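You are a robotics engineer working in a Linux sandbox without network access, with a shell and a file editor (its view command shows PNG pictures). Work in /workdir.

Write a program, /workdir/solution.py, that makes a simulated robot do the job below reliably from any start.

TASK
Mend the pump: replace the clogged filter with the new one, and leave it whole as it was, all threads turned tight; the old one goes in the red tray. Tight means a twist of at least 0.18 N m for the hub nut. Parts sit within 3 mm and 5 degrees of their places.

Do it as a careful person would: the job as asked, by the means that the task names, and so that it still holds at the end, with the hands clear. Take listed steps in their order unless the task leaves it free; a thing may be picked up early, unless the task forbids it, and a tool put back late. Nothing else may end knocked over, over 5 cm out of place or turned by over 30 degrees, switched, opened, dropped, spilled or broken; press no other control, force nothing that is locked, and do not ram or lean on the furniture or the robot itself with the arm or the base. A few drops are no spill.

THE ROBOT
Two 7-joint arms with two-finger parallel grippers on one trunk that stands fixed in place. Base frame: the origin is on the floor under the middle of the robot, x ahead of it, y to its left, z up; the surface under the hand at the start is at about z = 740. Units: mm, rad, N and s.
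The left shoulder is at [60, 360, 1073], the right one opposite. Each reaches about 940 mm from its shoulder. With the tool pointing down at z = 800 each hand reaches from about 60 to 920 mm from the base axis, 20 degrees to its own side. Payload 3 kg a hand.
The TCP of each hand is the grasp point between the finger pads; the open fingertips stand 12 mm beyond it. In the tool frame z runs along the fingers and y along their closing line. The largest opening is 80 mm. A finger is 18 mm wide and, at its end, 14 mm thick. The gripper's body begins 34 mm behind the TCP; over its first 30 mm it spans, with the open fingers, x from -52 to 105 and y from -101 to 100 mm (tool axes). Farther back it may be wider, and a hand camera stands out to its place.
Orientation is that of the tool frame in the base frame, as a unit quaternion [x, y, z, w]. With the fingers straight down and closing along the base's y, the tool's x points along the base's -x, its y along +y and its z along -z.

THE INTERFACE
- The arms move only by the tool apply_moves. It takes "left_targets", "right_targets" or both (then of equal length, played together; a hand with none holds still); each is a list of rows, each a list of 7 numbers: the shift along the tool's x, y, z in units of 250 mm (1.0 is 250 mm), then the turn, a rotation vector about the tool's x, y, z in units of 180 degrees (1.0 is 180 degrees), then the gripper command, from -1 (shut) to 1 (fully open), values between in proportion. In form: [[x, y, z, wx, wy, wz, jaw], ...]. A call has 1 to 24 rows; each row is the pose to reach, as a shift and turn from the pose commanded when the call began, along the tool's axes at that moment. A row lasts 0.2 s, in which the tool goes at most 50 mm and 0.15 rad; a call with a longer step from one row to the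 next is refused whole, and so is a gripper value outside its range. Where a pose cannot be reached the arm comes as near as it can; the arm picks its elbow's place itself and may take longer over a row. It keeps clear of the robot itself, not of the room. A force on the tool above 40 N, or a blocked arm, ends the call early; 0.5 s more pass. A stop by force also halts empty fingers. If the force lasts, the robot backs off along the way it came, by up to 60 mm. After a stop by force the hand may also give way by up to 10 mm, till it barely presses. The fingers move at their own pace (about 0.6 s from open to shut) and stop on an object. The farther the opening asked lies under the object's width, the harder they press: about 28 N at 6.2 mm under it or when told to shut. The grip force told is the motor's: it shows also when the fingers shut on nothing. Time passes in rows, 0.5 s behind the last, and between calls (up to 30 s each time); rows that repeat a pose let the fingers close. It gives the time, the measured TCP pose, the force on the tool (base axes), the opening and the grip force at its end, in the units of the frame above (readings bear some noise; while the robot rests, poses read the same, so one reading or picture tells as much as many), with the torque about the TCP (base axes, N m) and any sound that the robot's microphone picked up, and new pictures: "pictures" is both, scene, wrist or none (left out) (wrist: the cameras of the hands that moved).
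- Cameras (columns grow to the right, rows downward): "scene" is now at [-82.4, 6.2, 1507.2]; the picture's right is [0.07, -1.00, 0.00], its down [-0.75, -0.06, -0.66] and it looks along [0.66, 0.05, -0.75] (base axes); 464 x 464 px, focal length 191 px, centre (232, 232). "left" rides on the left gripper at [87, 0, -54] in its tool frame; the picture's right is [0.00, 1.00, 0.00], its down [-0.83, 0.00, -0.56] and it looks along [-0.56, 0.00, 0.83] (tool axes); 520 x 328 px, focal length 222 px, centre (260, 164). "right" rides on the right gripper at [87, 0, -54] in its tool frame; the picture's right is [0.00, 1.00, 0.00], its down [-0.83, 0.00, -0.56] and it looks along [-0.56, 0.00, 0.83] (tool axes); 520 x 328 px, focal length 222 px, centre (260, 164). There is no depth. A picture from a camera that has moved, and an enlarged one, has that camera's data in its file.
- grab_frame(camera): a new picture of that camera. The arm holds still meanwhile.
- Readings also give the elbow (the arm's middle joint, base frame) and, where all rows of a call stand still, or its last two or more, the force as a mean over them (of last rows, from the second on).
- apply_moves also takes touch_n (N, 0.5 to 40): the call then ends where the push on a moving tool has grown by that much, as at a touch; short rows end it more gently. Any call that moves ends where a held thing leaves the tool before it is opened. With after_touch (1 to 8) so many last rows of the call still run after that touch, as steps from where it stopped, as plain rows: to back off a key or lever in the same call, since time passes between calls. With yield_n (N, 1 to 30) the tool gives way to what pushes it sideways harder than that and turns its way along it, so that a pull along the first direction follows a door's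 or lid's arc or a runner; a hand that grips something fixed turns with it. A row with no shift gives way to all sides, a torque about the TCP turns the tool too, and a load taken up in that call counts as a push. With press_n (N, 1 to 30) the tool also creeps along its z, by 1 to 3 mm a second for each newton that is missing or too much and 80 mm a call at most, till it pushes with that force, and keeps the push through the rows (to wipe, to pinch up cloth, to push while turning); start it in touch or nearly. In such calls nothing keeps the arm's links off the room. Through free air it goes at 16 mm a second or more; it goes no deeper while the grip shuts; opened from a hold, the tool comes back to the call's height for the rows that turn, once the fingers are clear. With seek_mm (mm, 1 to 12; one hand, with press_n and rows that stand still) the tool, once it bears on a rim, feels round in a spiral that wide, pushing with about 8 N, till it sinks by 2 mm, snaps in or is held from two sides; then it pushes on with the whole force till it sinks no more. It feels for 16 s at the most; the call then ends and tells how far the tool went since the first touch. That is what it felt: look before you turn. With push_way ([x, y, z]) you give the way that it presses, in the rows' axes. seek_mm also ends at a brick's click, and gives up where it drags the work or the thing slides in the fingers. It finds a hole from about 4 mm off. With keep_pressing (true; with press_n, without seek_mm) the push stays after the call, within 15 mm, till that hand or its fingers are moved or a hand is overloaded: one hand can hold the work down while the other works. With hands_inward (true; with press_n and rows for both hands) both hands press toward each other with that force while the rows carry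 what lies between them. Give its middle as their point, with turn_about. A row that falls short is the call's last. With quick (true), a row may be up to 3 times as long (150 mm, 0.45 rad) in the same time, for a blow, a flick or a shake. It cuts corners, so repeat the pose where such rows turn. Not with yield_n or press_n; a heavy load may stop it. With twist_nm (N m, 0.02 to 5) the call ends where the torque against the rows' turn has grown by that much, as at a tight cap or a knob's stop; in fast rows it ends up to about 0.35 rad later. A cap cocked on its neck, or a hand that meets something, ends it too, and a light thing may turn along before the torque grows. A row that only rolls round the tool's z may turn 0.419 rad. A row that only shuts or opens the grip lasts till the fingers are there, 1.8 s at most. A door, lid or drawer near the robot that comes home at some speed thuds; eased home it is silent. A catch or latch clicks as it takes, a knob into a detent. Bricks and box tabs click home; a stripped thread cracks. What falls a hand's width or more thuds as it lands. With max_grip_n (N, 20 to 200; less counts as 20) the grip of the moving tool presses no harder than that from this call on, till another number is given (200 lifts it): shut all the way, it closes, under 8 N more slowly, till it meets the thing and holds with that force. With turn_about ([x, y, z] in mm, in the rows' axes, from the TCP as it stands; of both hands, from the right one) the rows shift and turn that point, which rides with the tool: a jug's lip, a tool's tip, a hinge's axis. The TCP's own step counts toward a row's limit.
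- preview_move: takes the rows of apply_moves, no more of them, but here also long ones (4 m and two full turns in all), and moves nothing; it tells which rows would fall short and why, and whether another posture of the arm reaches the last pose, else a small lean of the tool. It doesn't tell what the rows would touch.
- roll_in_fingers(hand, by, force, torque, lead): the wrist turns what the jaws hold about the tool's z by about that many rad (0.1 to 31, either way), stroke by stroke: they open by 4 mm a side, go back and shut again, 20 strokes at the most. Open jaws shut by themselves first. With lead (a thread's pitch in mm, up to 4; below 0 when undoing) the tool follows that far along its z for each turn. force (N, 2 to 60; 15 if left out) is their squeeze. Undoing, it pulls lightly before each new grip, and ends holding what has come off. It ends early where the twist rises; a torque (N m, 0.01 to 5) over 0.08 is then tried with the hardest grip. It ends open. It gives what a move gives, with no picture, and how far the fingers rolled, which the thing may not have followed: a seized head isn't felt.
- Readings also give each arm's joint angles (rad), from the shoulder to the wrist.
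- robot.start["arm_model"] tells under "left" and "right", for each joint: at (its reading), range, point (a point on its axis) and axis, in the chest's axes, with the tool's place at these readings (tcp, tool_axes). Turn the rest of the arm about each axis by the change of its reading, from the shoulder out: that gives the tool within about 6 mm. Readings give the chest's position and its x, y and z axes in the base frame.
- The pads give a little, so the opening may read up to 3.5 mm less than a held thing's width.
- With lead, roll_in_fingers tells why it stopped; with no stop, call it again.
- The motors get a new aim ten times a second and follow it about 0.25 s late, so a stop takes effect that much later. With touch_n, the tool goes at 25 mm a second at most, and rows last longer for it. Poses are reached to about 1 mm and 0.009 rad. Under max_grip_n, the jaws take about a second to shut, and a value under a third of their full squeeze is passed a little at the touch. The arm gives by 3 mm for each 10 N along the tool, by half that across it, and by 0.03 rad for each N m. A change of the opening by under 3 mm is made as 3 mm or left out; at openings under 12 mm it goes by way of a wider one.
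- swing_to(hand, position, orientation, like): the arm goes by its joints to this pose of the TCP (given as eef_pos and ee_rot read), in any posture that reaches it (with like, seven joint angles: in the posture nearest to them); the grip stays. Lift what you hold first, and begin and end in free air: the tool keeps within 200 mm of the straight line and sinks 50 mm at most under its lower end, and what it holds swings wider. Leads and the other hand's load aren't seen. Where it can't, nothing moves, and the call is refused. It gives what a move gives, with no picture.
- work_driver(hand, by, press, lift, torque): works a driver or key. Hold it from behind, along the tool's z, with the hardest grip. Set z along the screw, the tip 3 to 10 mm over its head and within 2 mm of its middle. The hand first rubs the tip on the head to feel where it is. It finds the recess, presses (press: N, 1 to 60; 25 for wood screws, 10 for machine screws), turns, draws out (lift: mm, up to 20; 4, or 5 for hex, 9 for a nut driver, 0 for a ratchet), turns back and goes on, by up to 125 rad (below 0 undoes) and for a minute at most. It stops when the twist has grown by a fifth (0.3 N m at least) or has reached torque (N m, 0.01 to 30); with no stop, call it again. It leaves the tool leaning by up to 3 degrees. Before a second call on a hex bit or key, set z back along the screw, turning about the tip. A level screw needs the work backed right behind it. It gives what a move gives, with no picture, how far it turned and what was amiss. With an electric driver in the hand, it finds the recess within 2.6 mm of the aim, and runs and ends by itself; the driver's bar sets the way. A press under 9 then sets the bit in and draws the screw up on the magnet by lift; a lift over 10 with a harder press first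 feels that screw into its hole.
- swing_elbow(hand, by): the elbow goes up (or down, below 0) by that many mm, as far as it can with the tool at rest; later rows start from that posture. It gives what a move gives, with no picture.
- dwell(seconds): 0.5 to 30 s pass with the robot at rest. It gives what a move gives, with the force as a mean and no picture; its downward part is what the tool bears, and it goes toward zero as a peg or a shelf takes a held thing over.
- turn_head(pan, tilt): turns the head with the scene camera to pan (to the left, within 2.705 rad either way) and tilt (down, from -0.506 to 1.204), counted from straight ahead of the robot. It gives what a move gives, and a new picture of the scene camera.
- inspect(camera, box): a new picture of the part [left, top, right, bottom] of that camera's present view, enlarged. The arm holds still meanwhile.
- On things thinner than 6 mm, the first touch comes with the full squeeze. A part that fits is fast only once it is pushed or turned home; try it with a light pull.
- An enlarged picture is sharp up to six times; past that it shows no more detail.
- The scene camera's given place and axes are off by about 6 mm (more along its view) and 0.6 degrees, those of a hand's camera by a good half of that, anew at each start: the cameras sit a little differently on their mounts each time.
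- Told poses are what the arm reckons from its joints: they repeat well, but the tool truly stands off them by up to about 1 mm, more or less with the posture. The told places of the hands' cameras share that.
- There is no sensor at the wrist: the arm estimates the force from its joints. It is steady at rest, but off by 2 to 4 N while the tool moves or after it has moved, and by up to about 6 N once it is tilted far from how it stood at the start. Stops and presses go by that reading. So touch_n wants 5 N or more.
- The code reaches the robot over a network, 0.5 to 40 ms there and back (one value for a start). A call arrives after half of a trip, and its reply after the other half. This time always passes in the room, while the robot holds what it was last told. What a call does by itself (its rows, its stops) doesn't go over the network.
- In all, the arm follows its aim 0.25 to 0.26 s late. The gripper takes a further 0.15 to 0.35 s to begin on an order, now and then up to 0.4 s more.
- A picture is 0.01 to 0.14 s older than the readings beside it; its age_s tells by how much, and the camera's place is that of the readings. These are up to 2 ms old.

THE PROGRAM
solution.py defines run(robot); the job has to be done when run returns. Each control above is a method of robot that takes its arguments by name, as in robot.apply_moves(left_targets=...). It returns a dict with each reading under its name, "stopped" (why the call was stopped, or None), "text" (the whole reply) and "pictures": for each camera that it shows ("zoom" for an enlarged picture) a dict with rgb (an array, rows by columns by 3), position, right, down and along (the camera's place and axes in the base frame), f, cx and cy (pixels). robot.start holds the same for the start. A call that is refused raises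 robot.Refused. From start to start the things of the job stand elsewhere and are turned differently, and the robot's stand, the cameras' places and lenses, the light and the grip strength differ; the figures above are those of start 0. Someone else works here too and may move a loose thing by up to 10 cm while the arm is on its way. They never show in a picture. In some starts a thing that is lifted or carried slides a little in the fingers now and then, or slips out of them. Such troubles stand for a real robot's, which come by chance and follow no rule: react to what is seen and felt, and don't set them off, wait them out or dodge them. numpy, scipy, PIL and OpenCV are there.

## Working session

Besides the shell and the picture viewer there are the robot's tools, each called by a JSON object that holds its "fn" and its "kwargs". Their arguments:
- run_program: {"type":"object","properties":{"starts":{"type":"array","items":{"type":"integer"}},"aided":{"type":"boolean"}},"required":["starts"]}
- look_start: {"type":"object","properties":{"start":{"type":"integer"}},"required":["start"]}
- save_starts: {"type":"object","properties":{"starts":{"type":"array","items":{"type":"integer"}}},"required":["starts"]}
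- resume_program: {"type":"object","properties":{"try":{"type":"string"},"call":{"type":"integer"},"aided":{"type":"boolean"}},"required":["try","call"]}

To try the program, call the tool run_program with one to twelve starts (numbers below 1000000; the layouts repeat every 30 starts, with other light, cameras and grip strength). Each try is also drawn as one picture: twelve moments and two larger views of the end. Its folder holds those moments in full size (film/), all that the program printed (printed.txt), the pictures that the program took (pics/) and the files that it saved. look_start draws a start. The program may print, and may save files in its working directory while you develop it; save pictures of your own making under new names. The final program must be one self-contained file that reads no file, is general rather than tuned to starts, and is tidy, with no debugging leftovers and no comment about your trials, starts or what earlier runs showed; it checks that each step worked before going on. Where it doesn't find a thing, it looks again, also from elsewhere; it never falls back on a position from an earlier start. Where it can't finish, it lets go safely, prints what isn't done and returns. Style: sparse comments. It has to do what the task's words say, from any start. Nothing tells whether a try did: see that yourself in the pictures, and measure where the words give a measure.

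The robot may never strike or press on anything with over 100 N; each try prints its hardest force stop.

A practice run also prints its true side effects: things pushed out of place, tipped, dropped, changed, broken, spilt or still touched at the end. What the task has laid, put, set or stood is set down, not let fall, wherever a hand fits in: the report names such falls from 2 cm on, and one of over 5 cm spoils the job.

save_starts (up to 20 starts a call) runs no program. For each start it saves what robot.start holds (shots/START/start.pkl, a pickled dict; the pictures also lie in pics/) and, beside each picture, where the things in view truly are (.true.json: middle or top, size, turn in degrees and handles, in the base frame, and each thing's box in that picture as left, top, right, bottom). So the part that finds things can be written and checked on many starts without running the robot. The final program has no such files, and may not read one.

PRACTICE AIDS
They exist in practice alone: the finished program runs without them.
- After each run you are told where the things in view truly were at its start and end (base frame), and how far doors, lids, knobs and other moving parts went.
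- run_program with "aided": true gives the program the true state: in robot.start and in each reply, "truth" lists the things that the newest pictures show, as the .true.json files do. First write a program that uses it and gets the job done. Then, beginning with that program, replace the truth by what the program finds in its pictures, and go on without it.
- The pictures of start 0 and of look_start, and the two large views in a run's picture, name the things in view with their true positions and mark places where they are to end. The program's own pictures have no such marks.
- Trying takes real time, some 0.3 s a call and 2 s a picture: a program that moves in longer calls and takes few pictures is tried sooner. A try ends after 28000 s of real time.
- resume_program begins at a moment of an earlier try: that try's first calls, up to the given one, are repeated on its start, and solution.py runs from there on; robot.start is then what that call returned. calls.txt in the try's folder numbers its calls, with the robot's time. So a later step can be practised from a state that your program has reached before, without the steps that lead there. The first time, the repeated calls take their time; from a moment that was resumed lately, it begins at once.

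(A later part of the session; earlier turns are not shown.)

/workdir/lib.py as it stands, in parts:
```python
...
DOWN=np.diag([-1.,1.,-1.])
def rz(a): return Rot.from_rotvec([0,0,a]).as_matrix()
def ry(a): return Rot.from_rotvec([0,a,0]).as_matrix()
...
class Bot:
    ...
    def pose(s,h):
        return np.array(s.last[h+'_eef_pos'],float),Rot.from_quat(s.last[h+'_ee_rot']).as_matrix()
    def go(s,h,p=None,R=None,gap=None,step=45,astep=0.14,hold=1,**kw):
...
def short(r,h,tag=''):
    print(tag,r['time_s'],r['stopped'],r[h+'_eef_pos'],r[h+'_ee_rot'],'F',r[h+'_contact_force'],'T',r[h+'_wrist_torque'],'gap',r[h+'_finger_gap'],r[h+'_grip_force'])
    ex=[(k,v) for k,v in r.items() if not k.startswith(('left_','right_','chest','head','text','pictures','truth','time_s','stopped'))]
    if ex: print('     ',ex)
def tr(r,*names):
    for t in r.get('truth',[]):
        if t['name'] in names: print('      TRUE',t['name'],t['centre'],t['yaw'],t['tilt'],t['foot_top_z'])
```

View /workdir/pics/o0.png

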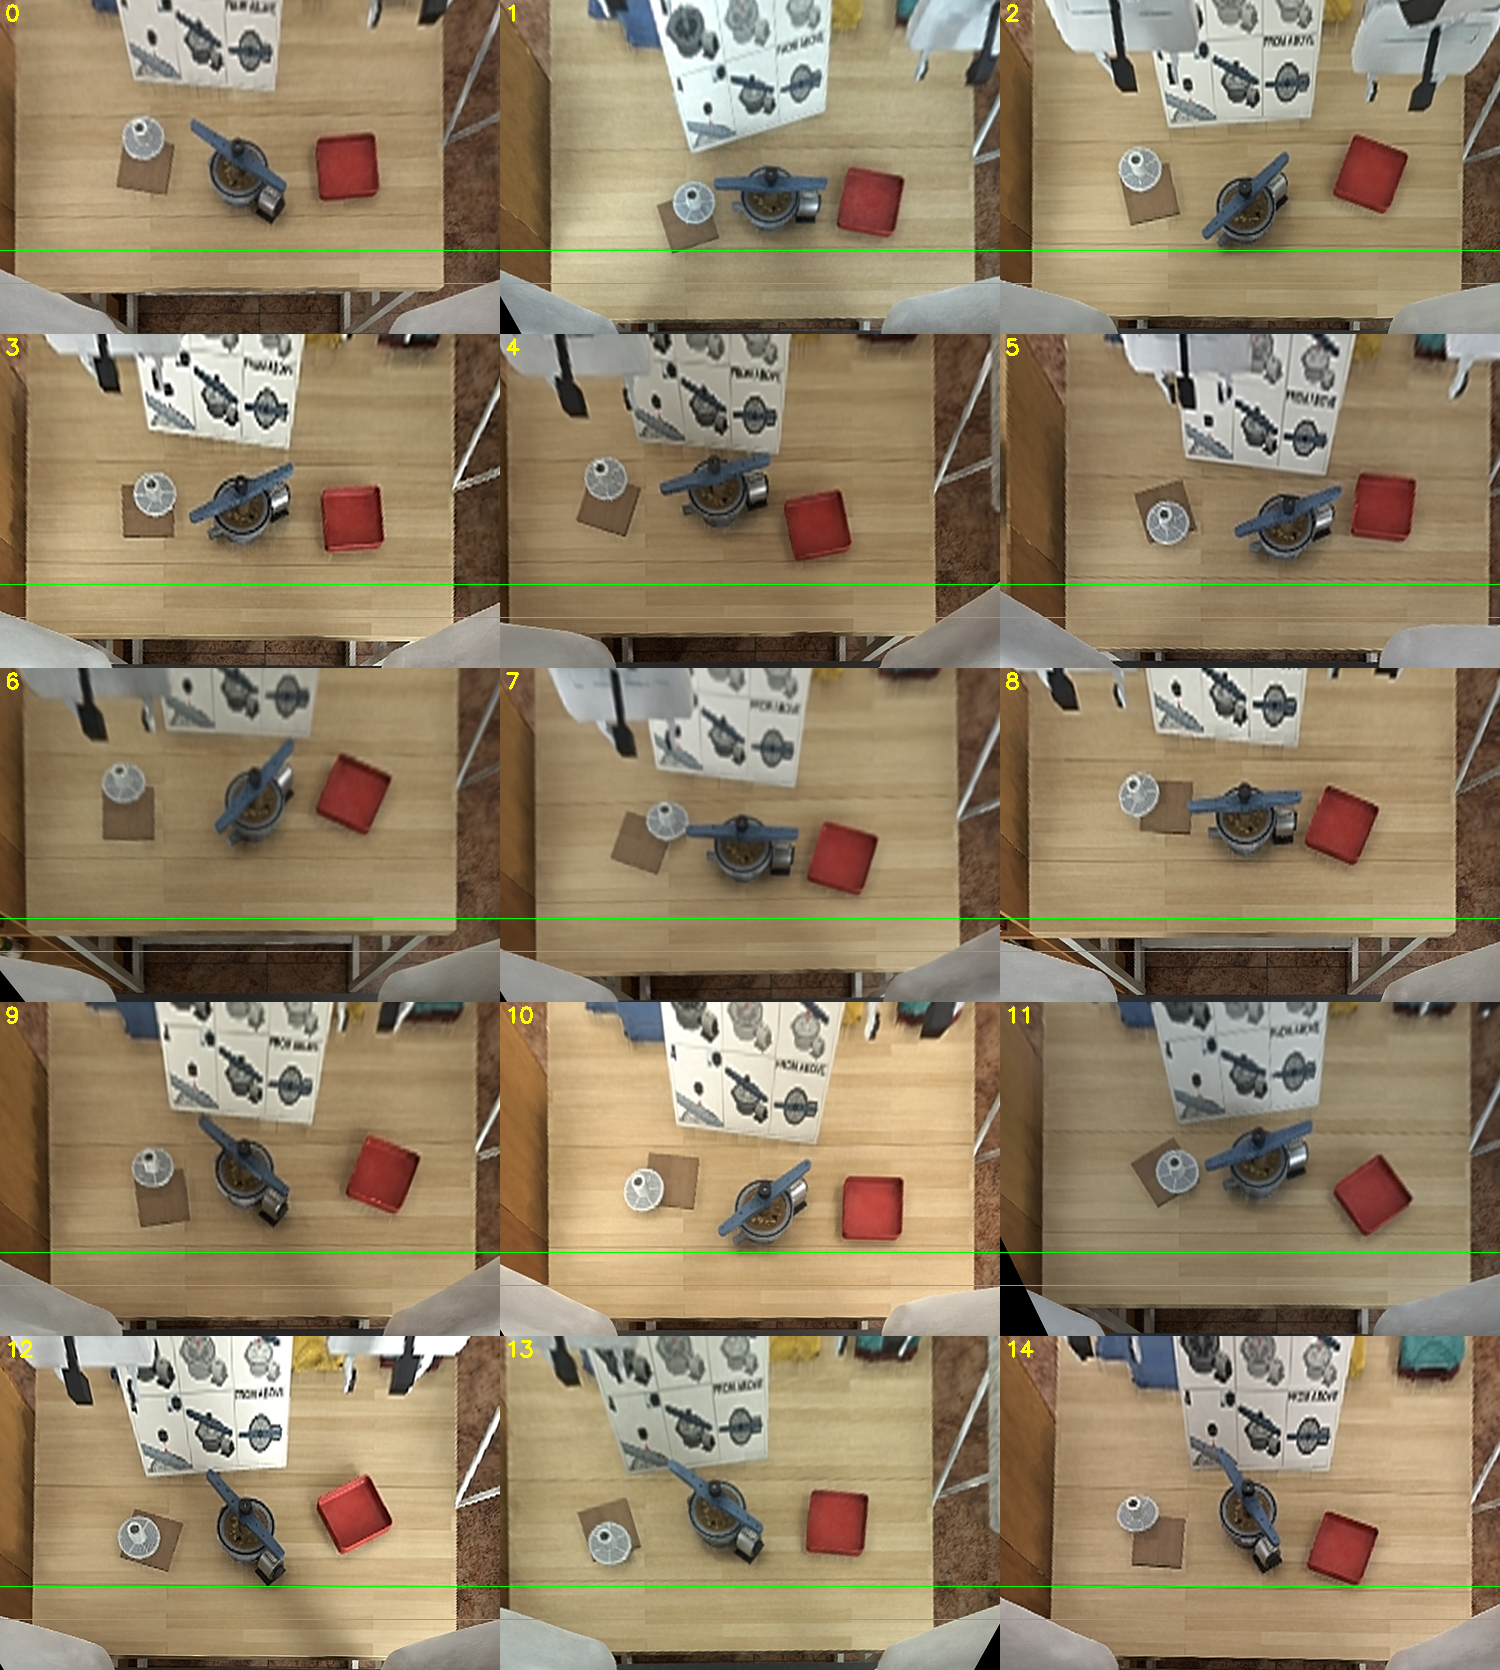

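View /workdir/pics/o1.png

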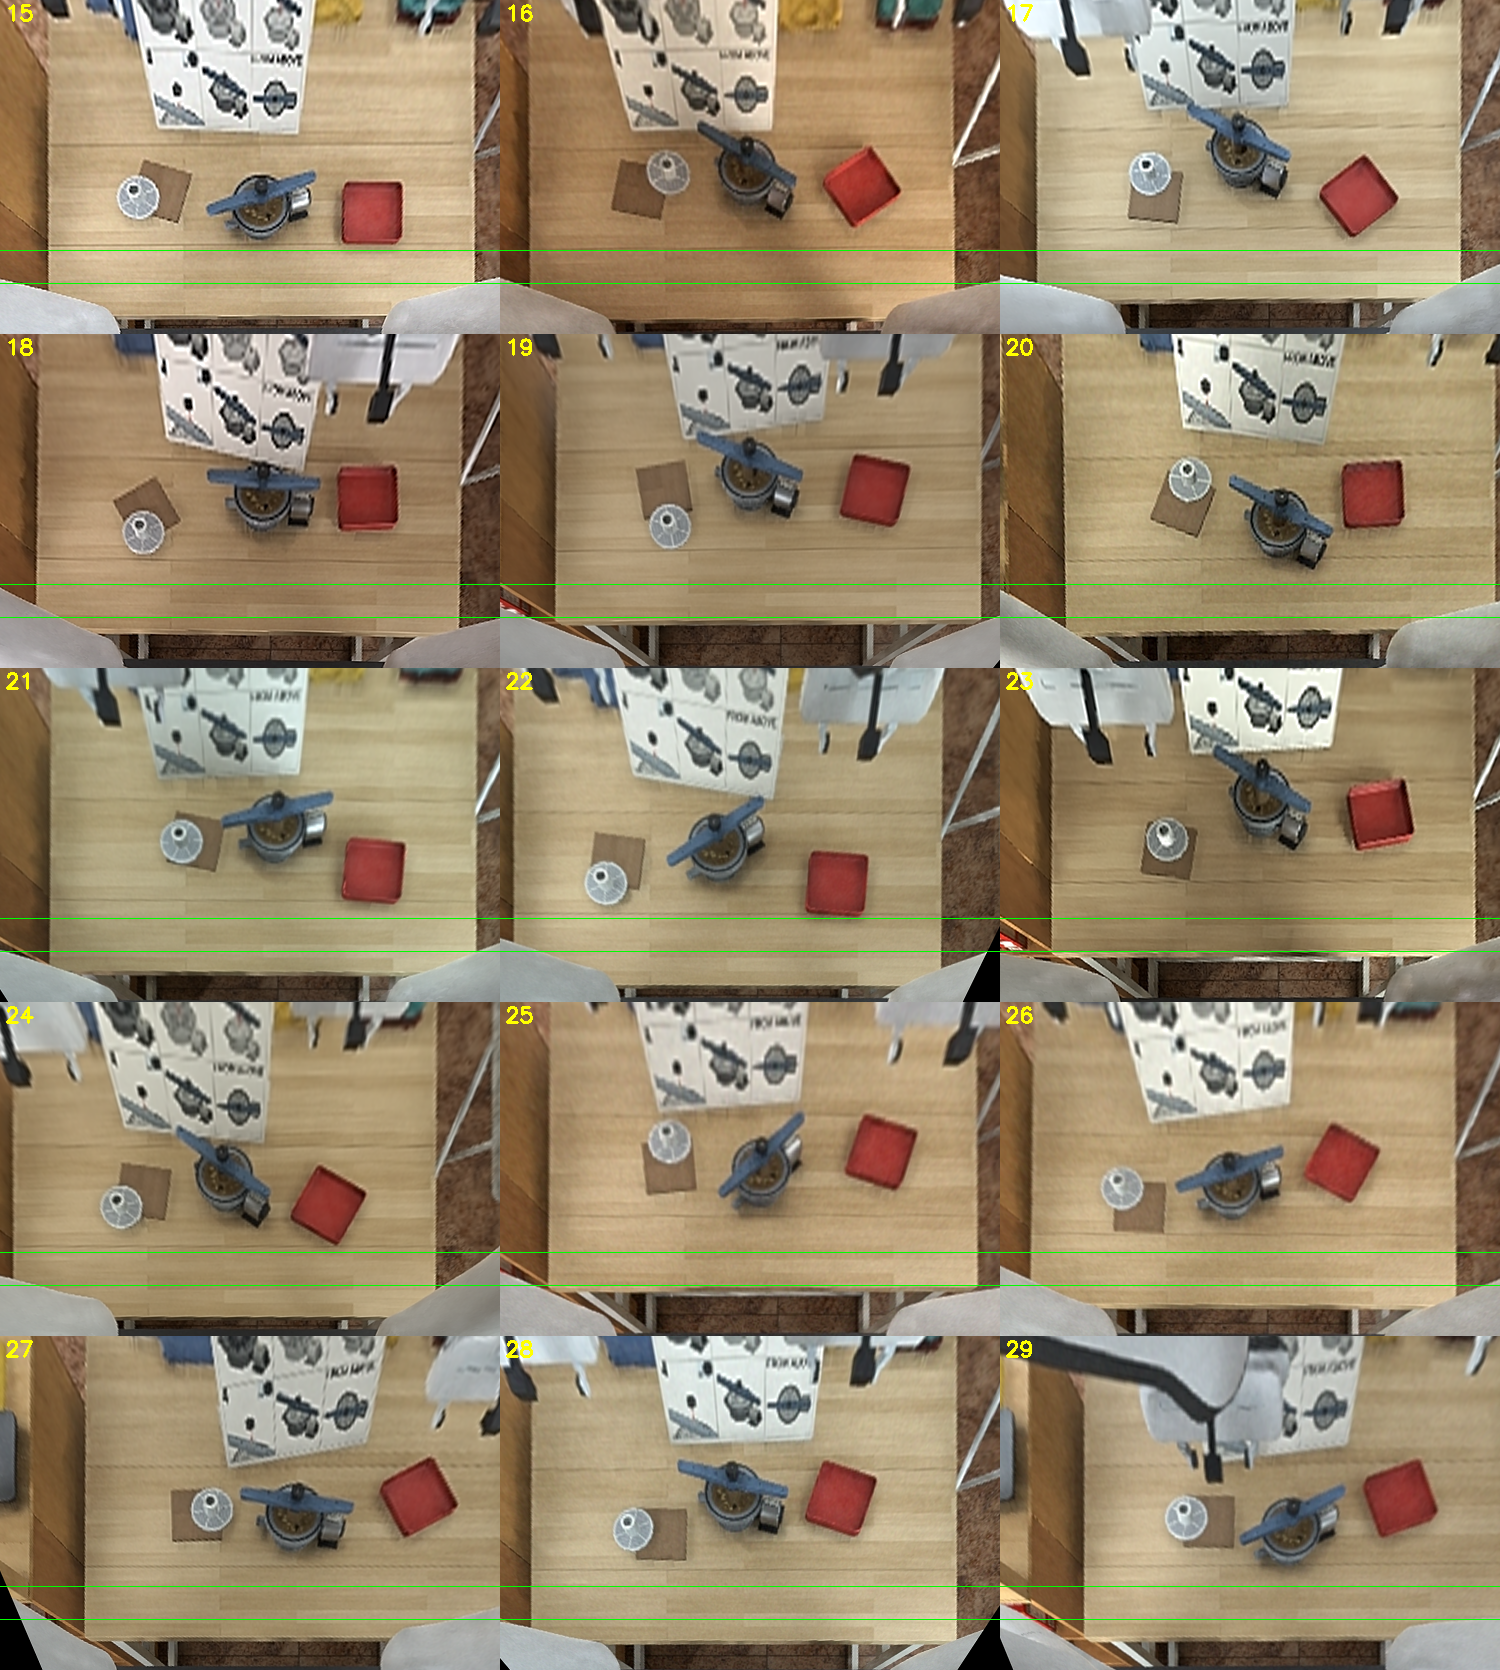

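```bash
cd /workdir; cat > solution.py <<'E'
import sys; sys.path.insert(0,'/workdir')
from lib import *
def run(robot):
    b=Bot(robot); h='right'
    b.jaw[h]=-1
    p,R=b.pose(h)
    r=b.go(h,p+[0,0,50],step=10,pictures='wrist'); short(r,h); tr(r,'hub nut')
    robot.inspect(camera=h,box=[200,130,320,300])
    r=b.go(h,[430,-150,930],DOWN); short(r,h)
    r=b.go(h,[430,-150,775],DOWN,pictures='wrist'); short(r,h); tr(r,'hub nut')
    r=b.go(h,[430,-150,745],DOWN,touch_n=6,step=5,pictures='wrist'); short(r,h); tr(r,'hub nut')
    r=b.go(h,gap=55,hold=4); short(r,h)
    r=b.go(h,[430,-150,830],DOWN,pictures='wrist'); short(r,h); tr(r,'hub nut')
    robot.inspect(camera=h,box=[200,100,320,200])
    r=b.go(h,[430,-150,930],DOWN)
    Ra=rz(np.radians(55))@DOWN
    r=b.go(h,[596,35,930],Ra,gap=70,pictures='wrist'); short(r,h)
    robot.inspect(camera=h,box=[200,100,320,200])
    r=b.go(h,[596,35,880],Ra,gap=70,pictures='wrist'); short(r,h)
    robot.inspect(camera=h,box=[200,160,320,260])
    r=b.go(h,[596,35,839],Ra,gap=70,pictures='wrist',touch_n=8); short(r,h)
    r=b.go(h,gap=0,hold=5,pictures='wrist'); short(r,h); tr(r,'blue spray arm')
    p,R=b.pose(h)
    r=b.go(h,p+[0,0,60],step=8,pictures='wrist'); short(r,h); tr(r,'blue spray arm')
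    r=b.go(h,p+[0,0,110],pictures='wrist'); short(r,h); tr(r,'blue spray arm')
    Rp=rz(np.radians(90))@DOWN
    r=b.go(h,[360,-250,950],Rp); short(r,h)
    r=b.go(h,[360,-250,775],Rp,pictures='wrist'); short(r,h); tr(r,'blue spray arm')
    r=b.go(h,[360,-250,740],Rp,touch_n=6,step=5,pictures='wrist'); short(r,h); tr(r,'blue spray arm')
    r=b.go(h,gap=70,hold=4); short(r,h)
    r=b.go(h,[360,-250,850],Rp,pictures='both'); short(r,h); tr(r,'blue spray arm')
    r=b.go(h,[400,-200,950],DOWN,pictures='wrist')
    r=b.go(h,[596,35,930],DOWN,pictures='wrist'); short(r,h)
    robot.inspect(camera=h,box=[180,30,340,200])
    r=b.go(h,[596,35,880],DOWN,pictures='wrist'); short(r,h)
    robot.inspect(camera=h,box=[180,100,340,260])
    r=b.go(h,[596,35,818],DOWN,gap=60,touch_n=8,pictures='wrist'); short(r,h)
    r=b.go(h,gap=0,hold=5,pictures='wrist'); short(r,h); tr(r,'clogged filter')
    p,R=b.pose(h)
    r=b.go(h,p+[0,0,90],step=8,pictures='wrist'); short(r,h); tr(r,'clogged filter')
    r=b.go(h,[642,-278,920],DOWN,pictures='wrist')
    r=b.go(h,[642,-278,790],DOWN,pictures='wrist')
    r=b.go(h,[642,-278,755],DOWN,touch_n=6,step=5,pictures='wrist'); short(r,h); tr(r,'clogged filter')
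    r=b.go(h,gap=60,hold=4); short(r,h)
    r=b.go(h,[642,-278,950],DOWN,pictures='wrist'); tr(r,'clogged filter')
    h='left'
    r=b.go(h,[596,35,930],DOWN,pictures='wrist'); short(r,h)
    robot.inspect(camera=h,box=[180,30,340,200])
    r=b.go(h,[596,35,880],DOWN,pictures='wrist'); short(r,h)
    robot.inspect(camera=h,box=[180,100,340,260])
    r=b.go(h,[596,160,930],rz(-np.pi/2)@DOWN,pictures='wrist')
    r=b.go(h,[596,160,880],rz(-np.pi/2)@ry(-0.6)@DOWN,pictures='wrist'); short(r,h)
    robot.inspect(camera=h,box=[200,100,320,220])
E
```

```text
(no output)
```

{"fn": "resume_program", "kwargs": {"try": "runs/006_start0", "call": 19, "aided": true}}

```text
start 0: the program did not end by itself; ended at 22898 s after 31830 calls; force stops 0; side effects: none; picture: runs/007_start0/film.png
truly, at the start (base frame, mm): dishwasher pump middle [585.0, 19.0, 801.0], turned -125.0 degrees; new filter middle [736.0, 318.0, 763.0], turned 151.0 degrees; blue spray arm middle [596.0, 35.0, 838.0], turned -125.0 degrees; hub nut middle [596.0, 35.0, 857.0], turned -125.0 degrees; clogged filter middle [596.0, 35.0, 809.0], turned -125.0 degrees; dwp scrap top [642.0, -278.0, 744.0], turned -85.0 degrees; red tray middle [642.0, -278.0, 752.0], turned -85.0 degrees; spare part board middle [662.0, 315.0, 744.0], turned -99.0 degrees
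truly, at the end (base frame, mm): dishwasher pump middle [585.0, 19.0, 801.0], turned -125.0 degrees; new filter middle [736.0, 318.0, 763.0], turned 151.0 degrees; blue spray arm middle [596.0, 35.0, 838.0], turned -125.0 degrees; hub nut middle [596.0, 35.0, 864.0], turned -83.0 degrees; clogged filter middle [596.0, 35.0, 809.0], turned -125.0 degrees; dwp scrap top [642.0, -278.0, 744.0], turned -85.0 degrees; red tray middle [642.0, -278.0, 752.0], turned -85.0 degrees; spare part board middle [662.0, 315.0, 744.0], turned -99.0 degrees; pump leaflet middle [996.0, 132.0, 873.0], turned -95.0 degrees
 194.0 stopped in row 5 (right hand): the held thing left the tool; the commanded pose is now the measured one [594.9, 34.4, 923.8] [0.804, 0.594, -0.002, 0.005] F [0.8, -1.9, -1.1] T [0.07, 0.02, -0.11] gap 12.5 0.0
      [("right joints allow a turn about the tool's z of", [5.934, -0.349])]
      TRUE hub nut [596.0, 35.0, 864.0] -83.0 0 [855.0, 874.0]
 195.8 None [542.0, -25.1, 926.0] [0.593, 0.805, 0.0, 0.004] F [-1.4, -0.7, 0.2] T [-0.06, -0.22, -0.12] gap 0.0 20.4
      [('right hand out of reach, approached as far as the arm can', 'row 5 (row 5: joint 7 at its end (1 is at the shoulder); short by 9.0 mm and 0.07 rad)'), ("right joints allow a turn about the tool's z of", [5.76, 0.0])]
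 196.4 None [540.8, -25.9, 924.8] [0.59, 0.807, 0.0, 0.004] F [-1.0, -0.3, -1.4] T [-0.14, -0.09, -0.15] gap 0.0 20.2
      [('right hand out of reach, approached as far as the arm can', 'row 1 (row 1: joint 7 at its end (1 is at the shoulder); short by 21.0 mm and 0.122 rad)'), ("right joints allow a turn about the tool's z of", [5.585, 0.0])]
      TRUE hub nut [596.0, 35.0, 864.0] -83.0 0 [855.0, 874.0]
```

```bash
cd /workdir; cat runs/007_start0/printed.txt; ls runs/007_start0/pics/*.png | xargs -n1 basename | tr '\n' ' '
```

```text
 194.0 stopped in row 5 (right hand): the held thing left the tool; the commanded pose is now the measured one [594.9, 34.4, 923.8] [0.804, 0.594, -0.002, 0.005] F [0.8, -1.9, -1.1] T [0.07, 0.02, -0.11] gap 12.5 0.0
      [("right joints allow a turn about the tool's z of", [5.934, -0.349])]
      TRUE hub nut [596.0, 35.0, 864.0] -83.0 0 [855.0, 874.0]
 195.8 None [542.0, -25.1, 926.0] [0.593, 0.805, 0.0, 0.004] F [-1.4, -0.7, 0.2] T [-0.06, -0.22, -0.12] gap 0.0 20.4
      [('right hand out of reach, approached as far as the arm can', 'row 5 (row 5: joint 7 at its end (1 is at the shoulder); short by 9.0 mm and 0.07 rad)'), ("right joints allow a turn about the tool's z of", [5.76, 0.0])]
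 196.4 None [540.8, -25.9, 924.8] [0.59, 0.807, 0.0, 0.004] F [-1.0, -0.3, -1.4] T [-0.14, -0.09, -0.15] gap 0.0 20.2
      [('right hand out of reach, approached as far as the arm can', 'row 1 (row 1: joint 7 at its end (1 is at the shoulder); short by 21.0 mm and 0.122 rad)'), ("right joints allow a turn about the tool's z of", [5.585, 0.0])]
      TRUE hub nut [596.0, 35.0, 864.0] -83.0 0 [855.0, 874.0]
027_right.png 028_right.png 029_zoom.png 031_right.png 032_right.png 033_right.png 034_right.png 035_right.png 036_right.png 037_right.png 038_right.png 039_right.png 040_right.png 042_right.png 043_right.png 044_right.png 045_right.png 046_right.png 047_right.png 048_right.png 049_right.png 050_right.png 051_right.png 052_right.png 053_right.png 054_right.png 055_right.png 056_right.png 058_right.png 059_right.png 060_right.png 061_right.png 062_right.png 063_right.png 064_right.png 065_right.png 066_right.png 067_right.png 068_right.png 069_right.png 070_right.png 071_right.png 072_right.png 073_right.png 075_right.png 076_right.png 077_right.png 078_right.png 079_right.png 080_right.png 081_right.png 082_right.png 083_right.png 084_right.png 085_right.png 086_right.png 087_right.png 088_right.png 089_right.png 090_right.png 091_right.png 093_right.png 094_right.png 095_right.png 096_right.png 097_right.png 098_right.png 099_right.png 10000_right.png 10001_right.png 10002_right.png 10003_right.png 10004_right.png 10005_right.png 10006_right.png 10007_right.png 10008_right.png 10009_right.png 1000_right.png 10010_right.png 10011_right.png 10012_right.png 10013_right.png 10014_right.png 10015_right.png 10016_right.png 10017_right.png 10018_right.png 10019_right.png 1001_right.png 10020_right.png 10021_right.png 10022_right.png 10023_right.png 10024_right.png 10025_right.png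 10026_right.png 10027_right.png 10028_right.png 10029_right.png 1002_right.png 10030_right.png 10031_right.png 10032_right.png 10033_right.png 10034_right.png 10035_right.png 10036_right.png 10037_right.png 10038_right.png 10039_right.png 1003_right.png 10040_right.png 10041_right.png 10042_right.png 10043_right.png 10044_right.png 10045_right.png 10046_right.png 10047_right.png 10048_right.png 10049_right.png 1004_right.png 10050_right.png 10051_right.png 10052_right.png 10053_right.png 10054_right.png 10055_right.png 10056_right.png 10057_right.png 10058_right.png 10059_right.png 1005_right.png 10060_right.png 10061_right.png 10062_right.png 10063_right.png 10064_right.png 10065_right.png 10066_right.png 10067_right.png 10068_right.png 10069_right.png 1006_right.png 10070_right.png 10071_right.png 10072_right.png 10073_right.png 10074_right.png 10075_right.png 10076_right.png 10077_right.png 10078_right.png 10079_right.png 1007_right.png 10080_right.png 10081_right.png 10082_right.png 10083_right.png 10084_right.png 10085_right.png 10086_right.png 10087_right.png 10088_right.png 10089_right.png 10090_right.png 10091_right.png 10092_right.png 10093_right.png 10094_right.png 10095_right.png 10096_right.png 10097_right.png 10098_right.png 10099_right.png 1009_right.png 100_right.png 10100_right.png 10101_right.png 10102_right.png 10103_right.png 10104_right.png 10105_right.png 10106_right.png 10107_right.png 10108_right.png 10109_right.png 1010_right.png 10110_right.png 10111_right.png 10112_right.png 10113_right.png 10114_right.png 10115_right.png 10116_right.png 10117_right.png 10118_right.png 10119_right.png 1011_right.png 10120_right.png 10121_right.png 10122_right.png 10123_right.png 10124_right.png 10125_right.png 10126_right.png 10127_right.png 10128_right.png 10129_right.png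 1012_right.png 10130_right.png 10131_right.png 10132_right.png 10133_right.png 10134_right.png 10135_right.png 10136_right.png 10137_right.png 10138_right.png 10139_right.png 1013_right.png 10140_right.png 10141_right.png 10142_right.png 10143_right.png 10144_right.png 10145_right.png 10146_right.png 10147_right.png 10148_right.png 10149_right.png 1014_right.png 10150_right.png 10151_right.png 10152_right.png 10153_right.png 10154_right.png 10155_right.png 10156_right.png 10157_right.png 10158_right.png 10159_right.png 1015_right.png 10160_right.png 10161_right.png 10162_right.png 10163_right.png 10164_right.png 10165_right.png 10166_right.png 10167_right.png 10168_right.png 10169_right.png 1016_right.png 10170_right.png 10171_right.png 10172_right.png 10173_right.png 10174_right.png 10175_right.png 10176_right.png 10177_right.png 10178_right.png 10179_right.png 1017_right.png 10180_right.png 10181_right.png 10182_right.png 10183_right.png 10184_right.png 10185_right.png 10186_right.png 10187_right.png 10188_right.png 10189_right.png 1018_right.png 10190_right.png 10191_right.png 10192_right.png 10193_right.png 10194_right.png 10195_right.png 10196_right.png 10197_right.png 10198_right.png 10199_right.png 1019_right.png 101_right.png 10200_right.png 10201_right.png 10202_right.png 10203_right.png 10204_right.png 10205_right.png 10206_right.png 10207_right.png 10208_right.png 10209_right.png 1020_right.png 10210_right.png 10211_right.png 10212_right.png 10213_right.png 10214_right.png 10215_right.png 10216_right.png 10217_right.png 10218_right.png 10219_right.png 1021_right.png 10220_right.png 10221_right.png 10222_right.png 10223_right.png 10224_right.png 10225_right.png 10226_right.png 10227_right.png 10228_right.png 10229_right.png 1022_right.png 10230_right.png 10231_right.png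 10232_right.png 10233_right.png 10234_right.png 10235_right.png 10236_right.png 10237_right.png 10238_right.png 10239_right.png 1023_right.png 10240_right.png 10241_right.png 10242_right.png 10243_right.png 10244_right.png 10245_right.png 10246_right.png 10247_right.png 10248_right.png 10249_right.png 1024_right.png 10250_right.png 10251_right.png 10252_right.png 10253_right.png 10254_right.png 10255_right.png 10256_right.png 10257_right.png 10258_right.png 10259_right.png 1025_right.png 10260_right.png 10261_right.png 10262_right.png 10263_right.png 10264_right.png 10265_right.png 10266_right.png 10267_right.png 10268_right.png 10269_right.png 1026_right.png 10270_right.png 10271_right.png 10272_right.png 10273_right.png 10274_right.png 10275_right.png 10276_right.png 10277_right.png 10278_right.png 10279_right.png 1027_right.png 10280_right.png 10281_right.png 10282_right.png 10283_right.png 10284_right.png 10285_right.png 10286_right.png 10287_right.png 10288_right.png 10289_right.png 1028_right.png 10290_right.png 10291_right.png 10292_right.png 10293_right.png 10294_right.png 10295_right.png 10296_right.png 10297_right.png 10298_right.png 10299_right.png 1029_right.png 102_right.png 10300_right.png 10301_right.png 10302_right.png 10303_right.png 10304_right.png 10305_right.png 10306_right.png 10307_right.png 10308_right.png 10309_right.png 1030_right.png 10310_right.png 10311_right.png 10312_right.png 10313_right.png 10314_right.png 10315_right.png 10316_right.png 10317_right.png 10318_right.png 10319_right.png 1031_right.png 10320_right.png 10321_right.png 10322_right.png 10323_right.png 10324_right.png 10325_right.png 10326_right.png 10327_right.png 10328_right.png 10329_right.png 1032_right.png 10330_right.png 10331_right.png 10332_right.png 10333_right.png 10334_right.png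 10335_right.png 10336_right.png 10337_right.png 10338_right.png 10339_right.png 1033_right.png 10340_right.png 10341_right.png 10342_right.png 10343_right.png 10344_right.png 10345_right.png 10346_right.png 10347_right.png 10348_right.png 10349_right.png 1034_right.png 10350_right.png 10351_right.png 10352_right.png 10353_right.png 10354_right.png 10355_right.png 10356_right.png 10357_right.png 10358_right.png 10359_right.png 1035_right.png 10360_right.png 10361_right.png 10362_right.png 10363_right.png 10364_right.png 10365_right.png 10366_right.png 10367_right.png 10368_right.png 10369_right.png 1036_right.png 10370_right.png 10371_right.png 10372_right.png 10373_right.png 10374_right.png 10375_right.png 10376_right.png 10377_right.png 10378_right.png 10379_right.png 1037_right.png 10380_right.png 10381_right.png 10382_right.png 10383_right.png 10384_right.png 10385_right.png 10386_right.png 10387_right.png 10388_right.png 10389_right.png 1038_right.png 10390_right.png 10391_right.png 10392_right.png 10393_right.png 10394_right.png 10395_right.png 10396_right.png 10397_right.png 10398_right.png 10399_right.png 1039_right.png 103_right.png 10400_right.png 10401_right.png 10402_right.png 10403_right.png 10404_right.png 10405_right.png 10406_right.png 10407_right.png 10408_right.png 10409_right.png 1040_right.png 10410_right.png 10411_right.png 10412_right.png 10413_right.png 10414_right.png 10415_right.png 10416_right.png 10417_right.png 10418_right.png 10419_right.png 1041_right.png 10420_right.png 10421_right.png 10422_right.png 10423_right.png 10424_right.png 10425_right.png 10426_right.png 10427_right.png 10428_right.png 10429_right.png 1042_right.png 10430_right.png 10431_right.png 10432_right.png 10433_right.png 10434_right.png 10435_right.png 10436_right.png 10437_right.png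 10438_right.png 10439_right.png 1043_right.png 10440_right.png 10441_right.png 10442_right.png 10443_right.png 10444_right.png 10445_right.png 10446_right.png 10447_right.png 10448_right.png 10449_right.png 1044_right.png 10450_right.png 10451_right.png 10452_right.png 10453_right.png 10454_right.png 10455_right.png 10456_right.png 10458_right.png 10459_right.png 1045_right.png 10460_right.png 10461_right.png 10462_right.png 10463_right.png 10464_right.png 10465_right.png 10466_right.png 10467_right.png 10468_right.png 10469_right.png 1046_right.png 10470_right.png 10471_right.png 10472_right.png 10473_right.png 10474_right.png 10475_right.png 10476_right.png 10477_right.png 10478_right.png 10479_right.png 1047_right.png 10480_right.png 10481_right.png 10482_right.png 10483_right.png 10484_right.png 10485_right.png 10486_right.png 10487_right.png 10488_right.png 10489_right.png 1048_right.png 10490_right.png 10491_right.png 10492_right.png 10493_right.png 10494_right.png 10495_right.png 10496_right.png 10497_right.png 10498_right.png 10499_right.png 1049_right.png 104_right.png 10500_right.png 10501_right.png 10502_right.png 10503_right.png 10504_right.png 10505_right.png 10506_right.png 10507_right.png 10508_right.png 10509_right.png 1050_right.png 10510_right.png 10511_right.png 10512_right.png 10513_right.png 10514_right.png 10515_right.png 10516_right.png 10517_right.png 10518_right.png 10519_right.png 1051_right.png 10520_right.png 10521_right.png 10522_right.png 10523_right.png 10524_right.png 10525_right.png 10526_right.png 10527_right.png 10528_right.png 10529_right.png 1052_right.png 10530_right.png 10531_right.png 10532_right.png 10533_right.png 10534_right.png 10535_right.png 10536_right.png 10537_right.png 10538_right.png 10539_right.png 1053_right.png 10540_right.png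 10541_right.png 10542_right.png 10543_right.png 10544_right.png 10545_right.png 10546_right.png 10547_right.png 10548_right.png 10549_right.png 1054_right.png 10550_right.png 10551_right.png 10552_right.png 10553_right.png 10554_right.png 10555_right.png 10556_right.png 10557_right.png 10558_right.png 10559_right.png 1055_right.png 10560_right.png 10561_right.png 10562_right.png 10563_right.png 10564_right.png 10565_right.png 10566_right.png 10567_right.png 10568_right.png 10569_right.png 1056_right.png 10570_right.png 10571_right.png 10572_right.png 10573_right.png 10574_right.png 10575_right.png 10576_right.png 10577_right.png 10578_right.png 10579_right.png 1057_right.png 10580_right.png 10581_right.png 10582_right.png 10583_right.png 10584_right.png 10585_right.png 10586_right.png 10587_right.png 10588_right.png 10589_right.png 1058_right.png 10590_right.png 10591_right.png 10592_right.png 10593_right.png 10594_right.png 10595_right.png 10596_right.png 10597_right.png 10598_right.png 10599_right.png 1059_right.png 105_right.png 10600_right.png 10601_right.png 10602_right.png 10603_right.png 10604_right.png 10605_right.png 10606_right.png 10607_right.png 10608_right.png 10609_right.png 1060_right.png 10610_right.png 10611_right.png 10612_right.png 10613_right.png 10614_right.png 10615_right.png 10616_right.png 10617_right.png 10618_right.png 10619_right.png 1061_right.png 10620_right.png 10621_right.png 10622_right.png 10623_right.png 10624_right.png 10625_right.png 10626_right.png 10627_right.png 10628_right.png 10629_right.png 1062_right.png 10630_right.png 10631_right.png 10632_right.png 10633_right.png 10634_right.png 10635_right.png 10636_right.png 10637_right.png 10638_right.png 10639_right.png 1063_right.png 10640_right.png 10641_right.png 10642_right.png 10643_right.png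 10644_right.png 10645_right.png 10646_right.png 10647_right.png 10648_right.png 10649_right.png 1064_right.png 10650_right.png 10651_right.png 10652_right.png 10653_right.png 10654_right.png 10655_right.png 10656_right.png 10657_right.png 10658_right.png 10659_right.png 1065_right.png 10660_right.png 10661_right.png 10662_right.png 10663_right.png 10664_right.png 10665_right.png 10666_right.png 10667_right.png 10668_right.png 10669_right.png 1066_right.png 10670_right.png 10671_right.png 10672_right.png 10673_right.png 10674_right.png 10675_right.png 10676_right.png 10677_right.png 10678_right.png 10679_right.png 1067_right.png 10680_right.png 10681_right.png 10682_right.png 10683_right.png 10684_right.png 10685_right.png 10686_right.png 10687_right.png 10688_right.png 10689_right.png 1068_right.png 10690_right.png 10691_right.png 10692_right.png 10693_right.png 10694_right.png 10695_right.png 10696_right.png 10697_right.png 10698_right.png 10699_right.png 1069_right.png 106_right.png 10700_right.png 10701_right.png 10702_right.png 10703_right.png 10704_right.png 10705_right.png 10706_right.png 10707_right.png 10708_right.png 10709_right.png 1070_right.png 10710_right.png 10711_right.png 10712_right.png 10713_right.png 10714_right.png 10715_right.png 10716_right.png 10717_right.png 10718_right.png 10719_right.png 1071_right.png 10720_right.png 10721_right.png 10722_right.png 10723_right.png 10724_right.png 10725_right.png 10726_right.png 10727_right.png 10728_right.png 10729_right.png 1072_right.png 10730_right.png 10731_right.png 10732_right.png 10733_right.png 107< truncated 469573 characters > 9083_right.png 9084_right.png 9085_right.png 9086_right.png 9087_right.png 9088_right.png 9089_right.png 908_right.png 9090_right.png 9091_right.png 9092_right.png 9093_right.png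 9094_right.png 9095_right.png 9096_right.png 9097_right.png 9098_right.png 9099_right.png 909_right.png 9100_right.png 9101_right.png 9102_right.png 9103_right.png 9104_right.png 9105_right.png 9106_right.png 9107_right.png 9108_right.png 9109_right.png 910_right.png 9110_right.png 9111_right.png 9112_right.png 9113_right.png 9114_right.png 9115_right.png 9116_right.png 9117_right.png 9118_right.png 9119_right.png 911_right.png 9120_right.png 9121_right.png 9122_right.png 9123_right.png 9124_right.png 9125_right.png 9126_right.png 9127_right.png 9128_right.png 9129_right.png 912_right.png 9130_right.png 9131_right.png 9132_right.png 9133_right.png 9134_right.png 9135_right.png 9136_right.png 9137_right.png 9138_right.png 9139_right.png 913_right.png 9140_right.png 9141_right.png 9142_right.png 9143_right.png 9144_right.png 9145_right.png 9146_right.png 9147_right.png 9148_right.png 9149_right.png 914_right.png 9150_right.png 9151_right.png 9152_right.png 9153_right.png 9154_right.png 9155_right.png 9156_right.png 9157_right.png 9158_right.png 9159_right.png 915_right.png 9160_right.png 9161_right.png 9162_right.png 9163_right.png 9164_right.png 9165_right.png 9166_right.png 9167_right.png 9168_right.png 9169_right.png 916_right.png 9170_right.png 9171_right.png 9172_right.png 9173_right.png 9174_right.png 9175_right.png 9176_right.png 9177_right.png 9178_right.png 9179_right.png 917_right.png 9180_right.png 9181_right.png 9182_right.png 9183_right.png 9184_right.png 9185_right.png 9186_right.png 9187_right.png 9188_right.png 9189_right.png 918_right.png 9190_right.png 9191_right.png 9192_right.png 9193_right.png 9194_right.png 9195_right.png 9196_right.png 9197_right.png 9198_right.png 9199_right.png 919_right.png 9200_right.png 9201_right.png 9202_right.png 9203_right.png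 9204_right.png 9205_right.png 9206_right.png 9207_right.png 9208_right.png 9209_right.png 920_right.png 9210_right.png 9211_right.png 9212_right.png 9213_right.png 9214_right.png 9215_right.png 9216_right.png 9217_right.png 9218_right.png 9219_right.png 921_right.png 9220_right.png 9221_right.png 9222_right.png 9223_right.png 9224_right.png 9225_right.png 9226_right.png 9227_right.png 9228_right.png 9229_right.png 922_right.png 9230_right.png 9231_right.png 9232_right.png 9233_right.png 9234_right.png 9235_right.png 9236_right.png 9237_right.png 9238_right.png 9239_right.png 923_right.png 9240_right.png 9241_right.png 9242_right.png 9243_right.png 9244_right.png 9245_right.png 9246_right.png 9247_right.png 9248_right.png 9249_right.png 924_right.png 9250_right.png 9251_right.png 9252_right.png 9253_right.png 9254_right.png 9255_right.png 9256_right.png 9257_right.png 9258_right.png 9259_right.png 925_right.png 9260_right.png 9261_right.png 9262_right.png 9263_right.png 9264_right.png 9265_right.png 9266_right.png 9267_right.png 9268_right.png 9269_right.png 926_right.png 9270_right.png 9271_right.png 9272_right.png 9273_right.png 9274_right.png 9275_right.png 9276_right.png 9277_right.png 9278_right.png 9279_right.png 927_right.png 9280_right.png 9281_right.png 9282_right.png 9283_right.png 9284_right.png 9285_right.png 9286_right.png 9287_right.png 9288_right.png 9289_right.png 928_right.png 9290_right.png 9291_right.png 9292_right.png 9293_right.png 9294_right.png 9295_right.png 9296_right.png 9297_right.png 9298_right.png 9299_right.png 929_right.png 9300_right.png 9301_right.png 9302_right.png 9303_right.png 9304_right.png 9305_right.png 9306_right.png 9307_right.png 9308_right.png 9309_right.png 930_right.png 9310_right.png 9311_right.png 9312_right.png 9313_right.png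 9314_right.png 9315_right.png 9316_right.png 9317_right.png 9318_right.png 9319_right.png 931_right.png 9320_right.png 9321_right.png 9322_right.png 9323_right.png 9324_right.png 9325_right.png 9326_right.png 9327_right.png 9328_right.png 9329_right.png 932_right.png 9330_right.png 9331_right.png 9332_right.png 9333_right.png 9334_right.png 9335_right.png 9336_right.png 9337_right.png 9338_right.png 9339_right.png 933_right.png 9340_right.png 9341_right.png 9342_right.png 9343_right.png 9344_right.png 9345_right.png 9346_right.png 9347_right.png 9348_right.png 9349_right.png 934_right.png 9350_right.png 9351_right.png 9352_right.png 9353_right.png 9354_right.png 9355_right.png 9356_right.png 9357_right.png 9358_right.png 9359_right.png 935_right.png 9360_right.png 9361_right.png 9362_right.png 9363_right.png 9364_right.png 9365_right.png 9366_right.png 9367_right.png 9368_right.png 9369_right.png 936_right.png 9370_right.png 9371_right.png 9372_right.png 9373_right.png 9374_right.png 9375_right.png 9376_right.png 9377_right.png 9378_right.png 9379_right.png 937_right.png 9380_right.png 9381_right.png 9382_right.png 9383_right.png 9384_right.png 9385_right.png 9386_right.png 9387_right.png 9388_right.png 9389_right.png 938_right.png 9390_right.png 9391_right.png 9392_right.png 9393_right.png 9394_right.png 9395_right.png 9396_right.png 9397_right.png 9398_right.png 9399_right.png 939_right.png 9400_right.png 9401_right.png 9402_right.png 9403_right.png 9404_right.png 9405_right.png 9406_right.png 9407_right.png 9408_right.png 9409_right.png 940_right.png 9410_right.png 9411_right.png 9412_right.png 9413_right.png 9414_right.png 9415_right.png 9416_right.png 9418_right.png 9419_right.png 941_right.png 9420_right.png 9421_right.png 9422_right.png 9423_right.png 9424_right.png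 9425_right.png 9426_right.png 9427_right.png 9428_right.png 9429_right.png 942_right.png 9430_right.png 9431_right.png 9432_right.png 9433_right.png 9434_right.png 9435_right.png 9436_right.png 9437_right.png 9438_right.png 9439_right.png 943_right.png 9440_right.png 9441_right.png 9442_right.png 9443_right.png 9444_right.png 9445_right.png 9446_right.png 9447_right.png 9448_right.png 9449_right.png 944_right.png 9450_right.png 9451_right.png 9452_right.png 9453_right.png 9454_right.png 9455_right.png 9456_right.png 9457_right.png 9458_right.png 9459_right.png 9460_right.png 9461_right.png 9462_right.png 9463_right.png 9464_right.png 9465_right.png 9466_right.png 9467_right.png 9468_right.png 9469_right.png 946_right.png 9470_right.png 9471_right.png 9472_right.png 9473_right.png 9474_right.png 9475_right.png 9476_right.png 9477_right.png 9478_right.png 9479_right.png 947_right.png 9480_right.png 9481_right.png 9482_right.png 9483_right.png 9484_right.png 9485_right.png 9486_right.png 9487_right.png 9488_right.png 9489_right.png 948_right.png 9490_right.png 9491_right.png 9492_right.png 9493_right.png 9494_right.png 9495_right.png 9496_right.png 9497_right.png 9498_right.png 9499_right.png 949_right.png 9500_right.png 9501_right.png 9502_right.png 9503_right.png 9504_right.png 9505_right.png 9506_right.png 9507_right.png 9508_right.png 9509_right.png 950_right.png 9510_right.png 9511_right.png 9512_right.png 9513_right.png 9514_right.png 9515_right.png 9516_right.png 9517_right.png 9518_right.png 9519_right.png 951_right.png 9520_right.png 9521_right.png 9522_right.png 9523_right.png 9524_right.png 9525_right.png 9526_right.png 9527_right.png 9528_right.png 9529_right.png 952_right.png 9530_right.png 9531_right.png 9532_right.png 9533_right.png 9534_right.png 9535_right.png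 9536_right.png 9537_right.png 9538_right.png 9539_right.png 953_right.png 9540_right.png 9541_right.png 9542_right.png 9543_right.png 9544_right.png 9545_right.png 9546_right.png 9547_right.png 9548_right.png 9549_right.png 954_right.png 9550_right.png 9551_right.png 9552_right.png 9553_right.png 9554_right.png 9555_right.png 9556_right.png 9557_right.png 9558_right.png 9559_right.png 955_right.png 9560_right.png 9561_right.png 9562_right.png 9563_right.png 9564_right.png 9565_right.png 9566_right.png 9567_right.png 9568_right.png 9569_right.png 956_right.png 9570_right.png 9571_right.png 9572_right.png 9573_right.png 9574_right.png 9575_right.png 9576_right.png 9577_right.png 9578_right.png 9579_right.png 957_right.png 9580_right.png 9581_right.png 9582_right.png 9583_right.png 9584_right.png 9585_right.png 9586_right.png 9587_right.png 9588_right.png 9589_right.png 958_right.png 9590_right.png 9591_right.png 9592_right.png 9593_right.png 9594_right.png 9595_right.png 9596_right.png 9597_right.png 9598_right.png 9599_right.png 959_right.png 9600_right.png 9601_right.png 9602_right.png 9603_right.png 9604_right.png 9605_right.png 9606_right.png 9607_right.png 9608_right.png 9609_right.png 960_right.png 9610_right.png 9611_right.png 9612_right.png 9613_right.png 9614_right.png 9615_right.png 9616_right.png 9617_right.png 9618_right.png 9619_right.png 961_right.png 9620_right.png 9621_right.png 9622_right.png 9623_right.png 9624_right.png 9625_right.png 9626_right.png 9627_right.png 9628_right.png 9629_right.png 962_right.png 9630_right.png 9631_right.png 9632_right.png 9633_right.png 9634_right.png 9635_right.png 9636_right.png 9637_right.png 9638_right.png 9639_right.png 963_right.png 9640_right.png 9641_right.png 9642_right.png 9643_right.png 9644_right.png 9645_right.png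 9646_right.png 9647_right.png 9648_right.png 9649_right.png 964_right.png 9650_right.png 9651_right.png 9652_right.png 9653_right.png 9654_right.png 9655_right.png 9656_right.png 9657_right.png 9658_right.png 9659_right.png 965_right.png 9660_right.png 9661_right.png 9662_right.png 9663_right.png 9664_right.png 9665_right.png 9666_right.png 9667_right.png 9668_right.png 9669_right.png 966_right.png 9670_right.png 9671_right.png 9672_right.png 9673_right.png 9674_right.png 9675_right.png 9676_right.png 9677_right.png 9678_right.png 9679_right.png 967_right.png 9680_right.png 9681_right.png 9682_right.png 9683_right.png 9684_right.png 9685_right.png 9686_right.png 9687_right.png 9688_right.png 9689_right.png 968_right.png 9690_right.png 9691_right.png 9692_right.png 9693_right.png 9694_right.png 9695_right.png 9696_right.png 9697_right.png 9698_right.png 9699_right.png 969_right.png 9700_right.png 9701_right.png 9702_right.png 9703_right.png 9704_right.png 9705_right.png 9706_right.png 9707_right.png 9708_right.png 9709_right.png 970_right.png 9710_right.png 9711_right.png 9712_right.png 9713_right.png 9714_right.png 9715_right.png 9716_right.png 9717_right.png 9718_right.png 9719_right.png 971_right.png 9720_right.png 9721_right.png 9722_right.png 9723_right.png 9724_right.png 9725_right.png 9726_right.png 9727_right.png 9728_right.png 9729_right.png 972_right.png 9730_right.png 9731_right.png 9732_right.png 9733_right.png 9734_right.png 9735_right.png 9736_right.png 9737_right.png 9738_right.png 9739_right.png 973_right.png 9740_right.png 9741_right.png 9742_right.png 9743_right.png 9744_right.png 9745_right.png 9746_right.png 9747_right.png 9748_right.png 9749_right.png 974_right.png 9750_right.png 9751_right.png 9752_right.png 9753_right.png 9754_right.png 9755_right.png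 9756_right.png 9757_right.png 9758_right.png 9759_right.png 975_right.png 9760_right.png 9761_right.png 9762_right.png 9763_right.png 9764_right.png 9765_right.png 9766_right.png 9767_right.png 9768_right.png 9769_right.png 976_right.png 9770_right.png 9771_right.png 9772_right.png 9773_right.png 9774_right.png 9775_right.png 9776_right.png 9777_right.png 9778_right.png 9779_right.png 977_right.png 9780_right.png 9781_right.png 9782_right.png 9783_right.png 9784_right.png 9785_right.png 9786_right.png 9787_right.png 9788_right.png 9789_right.png 978_right.png 9790_right.png 9791_right.png 9792_right.png 9793_right.png 9794_right.png 9795_right.png 9796_right.png 9797_right.png 9798_right.png 9799_right.png 979_right.png 9800_right.png 9801_right.png 9802_right.png 9803_right.png 9804_right.png 9805_right.png 9806_right.png 9807_right.png 9808_right.png 9809_right.png 980_right.png 9810_right.png 9811_right.png 9812_right.png 9813_right.png 9814_right.png 9815_right.png 9816_right.png 9817_right.png 9818_right.png 9819_right.png 981_right.png 9820_right.png 9821_right.png 9822_right.png 9823_right.png 9824_right.png 9825_right.png 9826_right.png 9827_right.png 9828_right.png 9829_right.png 982_right.png 9830_right.png 9831_right.png 9832_right.png 9833_right.png 9834_right.png 9835_right.png 9836_right.png 9837_right.png 9838_right.png 9839_right.png 983_right.png 9840_right.png 9841_right.png 9842_right.png 9843_right.png 9844_right.png 9845_right.png 9846_right.png 9847_right.png 9848_right.png 9849_right.png 984_right.png 9850_right.png 9851_right.png 9852_right.png 9853_right.png 9854_right.png 9855_right.png 9856_right.png 9857_right.png 9858_right.png 9859_right.png 985_right.png 9860_right.png 9861_right.png 9862_right.png 9863_right.png 9864_right.png 9865_right.png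 9866_right.png 9867_right.png 9868_right.png 9869_right.png 986_right.png 9870_right.png 9871_right.png 9872_right.png 9873_right.png 9874_right.png 9875_right.png 9876_right.png 9877_right.png 9878_right.png 9879_right.png 987_right.png 9880_right.png 9881_right.png 9882_right.png 9883_right.png 9884_right.png 9885_right.png 9886_right.png 9887_right.png 9888_right.png 9889_right.png 988_right.png 9890_right.png 9891_right.png 9892_right.png 9893_right.png 9894_right.png 9895_right.png 9896_right.png 9897_right.png 9898_right.png 9899_right.png 989_right.png 9900_right.png 9901_right.png 9902_right.png 9903_right.png 9904_right.png 9905_right.png 9906_right.png 9907_right.png 9908_right.png 9909_right.png 990_right.png 9910_right.png 9911_right.png 9912_right.png 9913_right.png 9914_right.png 9915_right.png 9916_right.png 9917_right.png 9918_right.png 9919_right.png 991_right.png 9920_right.png 9921_right.png 9922_right.png 9923_right.png 9925_right.png 9926_right.png 9927_right.png 9928_right.png 9929_right.png 992_right.png 9930_right.png 9931_right.png 9932_right.png 9933_right.png 9934_right.png 9935_right.png 9936_right.png 9937_right.png 9938_right.png 9939_right.png 993_right.png 9940_right.png 9941_right.png 9942_right.png 9943_right.png 9944_right.png 9945_right.png 9946_right.png 9947_right.png 9948_right.png 9949_right.png 994_right.png 9950_right.png 9951_right.png 9952_right.png 9953_right.png 9954_right.png 9955_right.png 9956_right.png 9957_right.png 9958_right.png 9959_right.png 995_right.png 9960_right.png 9961_right.png 9962_right.png 9963_right.png 9964_right.png 9965_right.png 9966_right.png 9967_right.png 9968_right.png 9969_right.png 996_right.png 9970_right.png 9971_right.png 9972_right.png 9973_right.png 9974_right.png 9975_right.png 9976_right.png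 9977_right.png 9978_right.png 9979_right.png 997_right.png 9980_right.png 9981_right.png 9982_right.png 9983_right.png 9984_right.png 9985_right.png 9986_right.png 9987_right.png 9988_right.png 9989_right.png 998_right.png 9990_right.png 9991_right.png 9992_right.png 9993_right.png 9994_right.png 9995_right.png 9996_right.png 9997_right.png 9998_right.png 9999_right.png 999_right.png 
```

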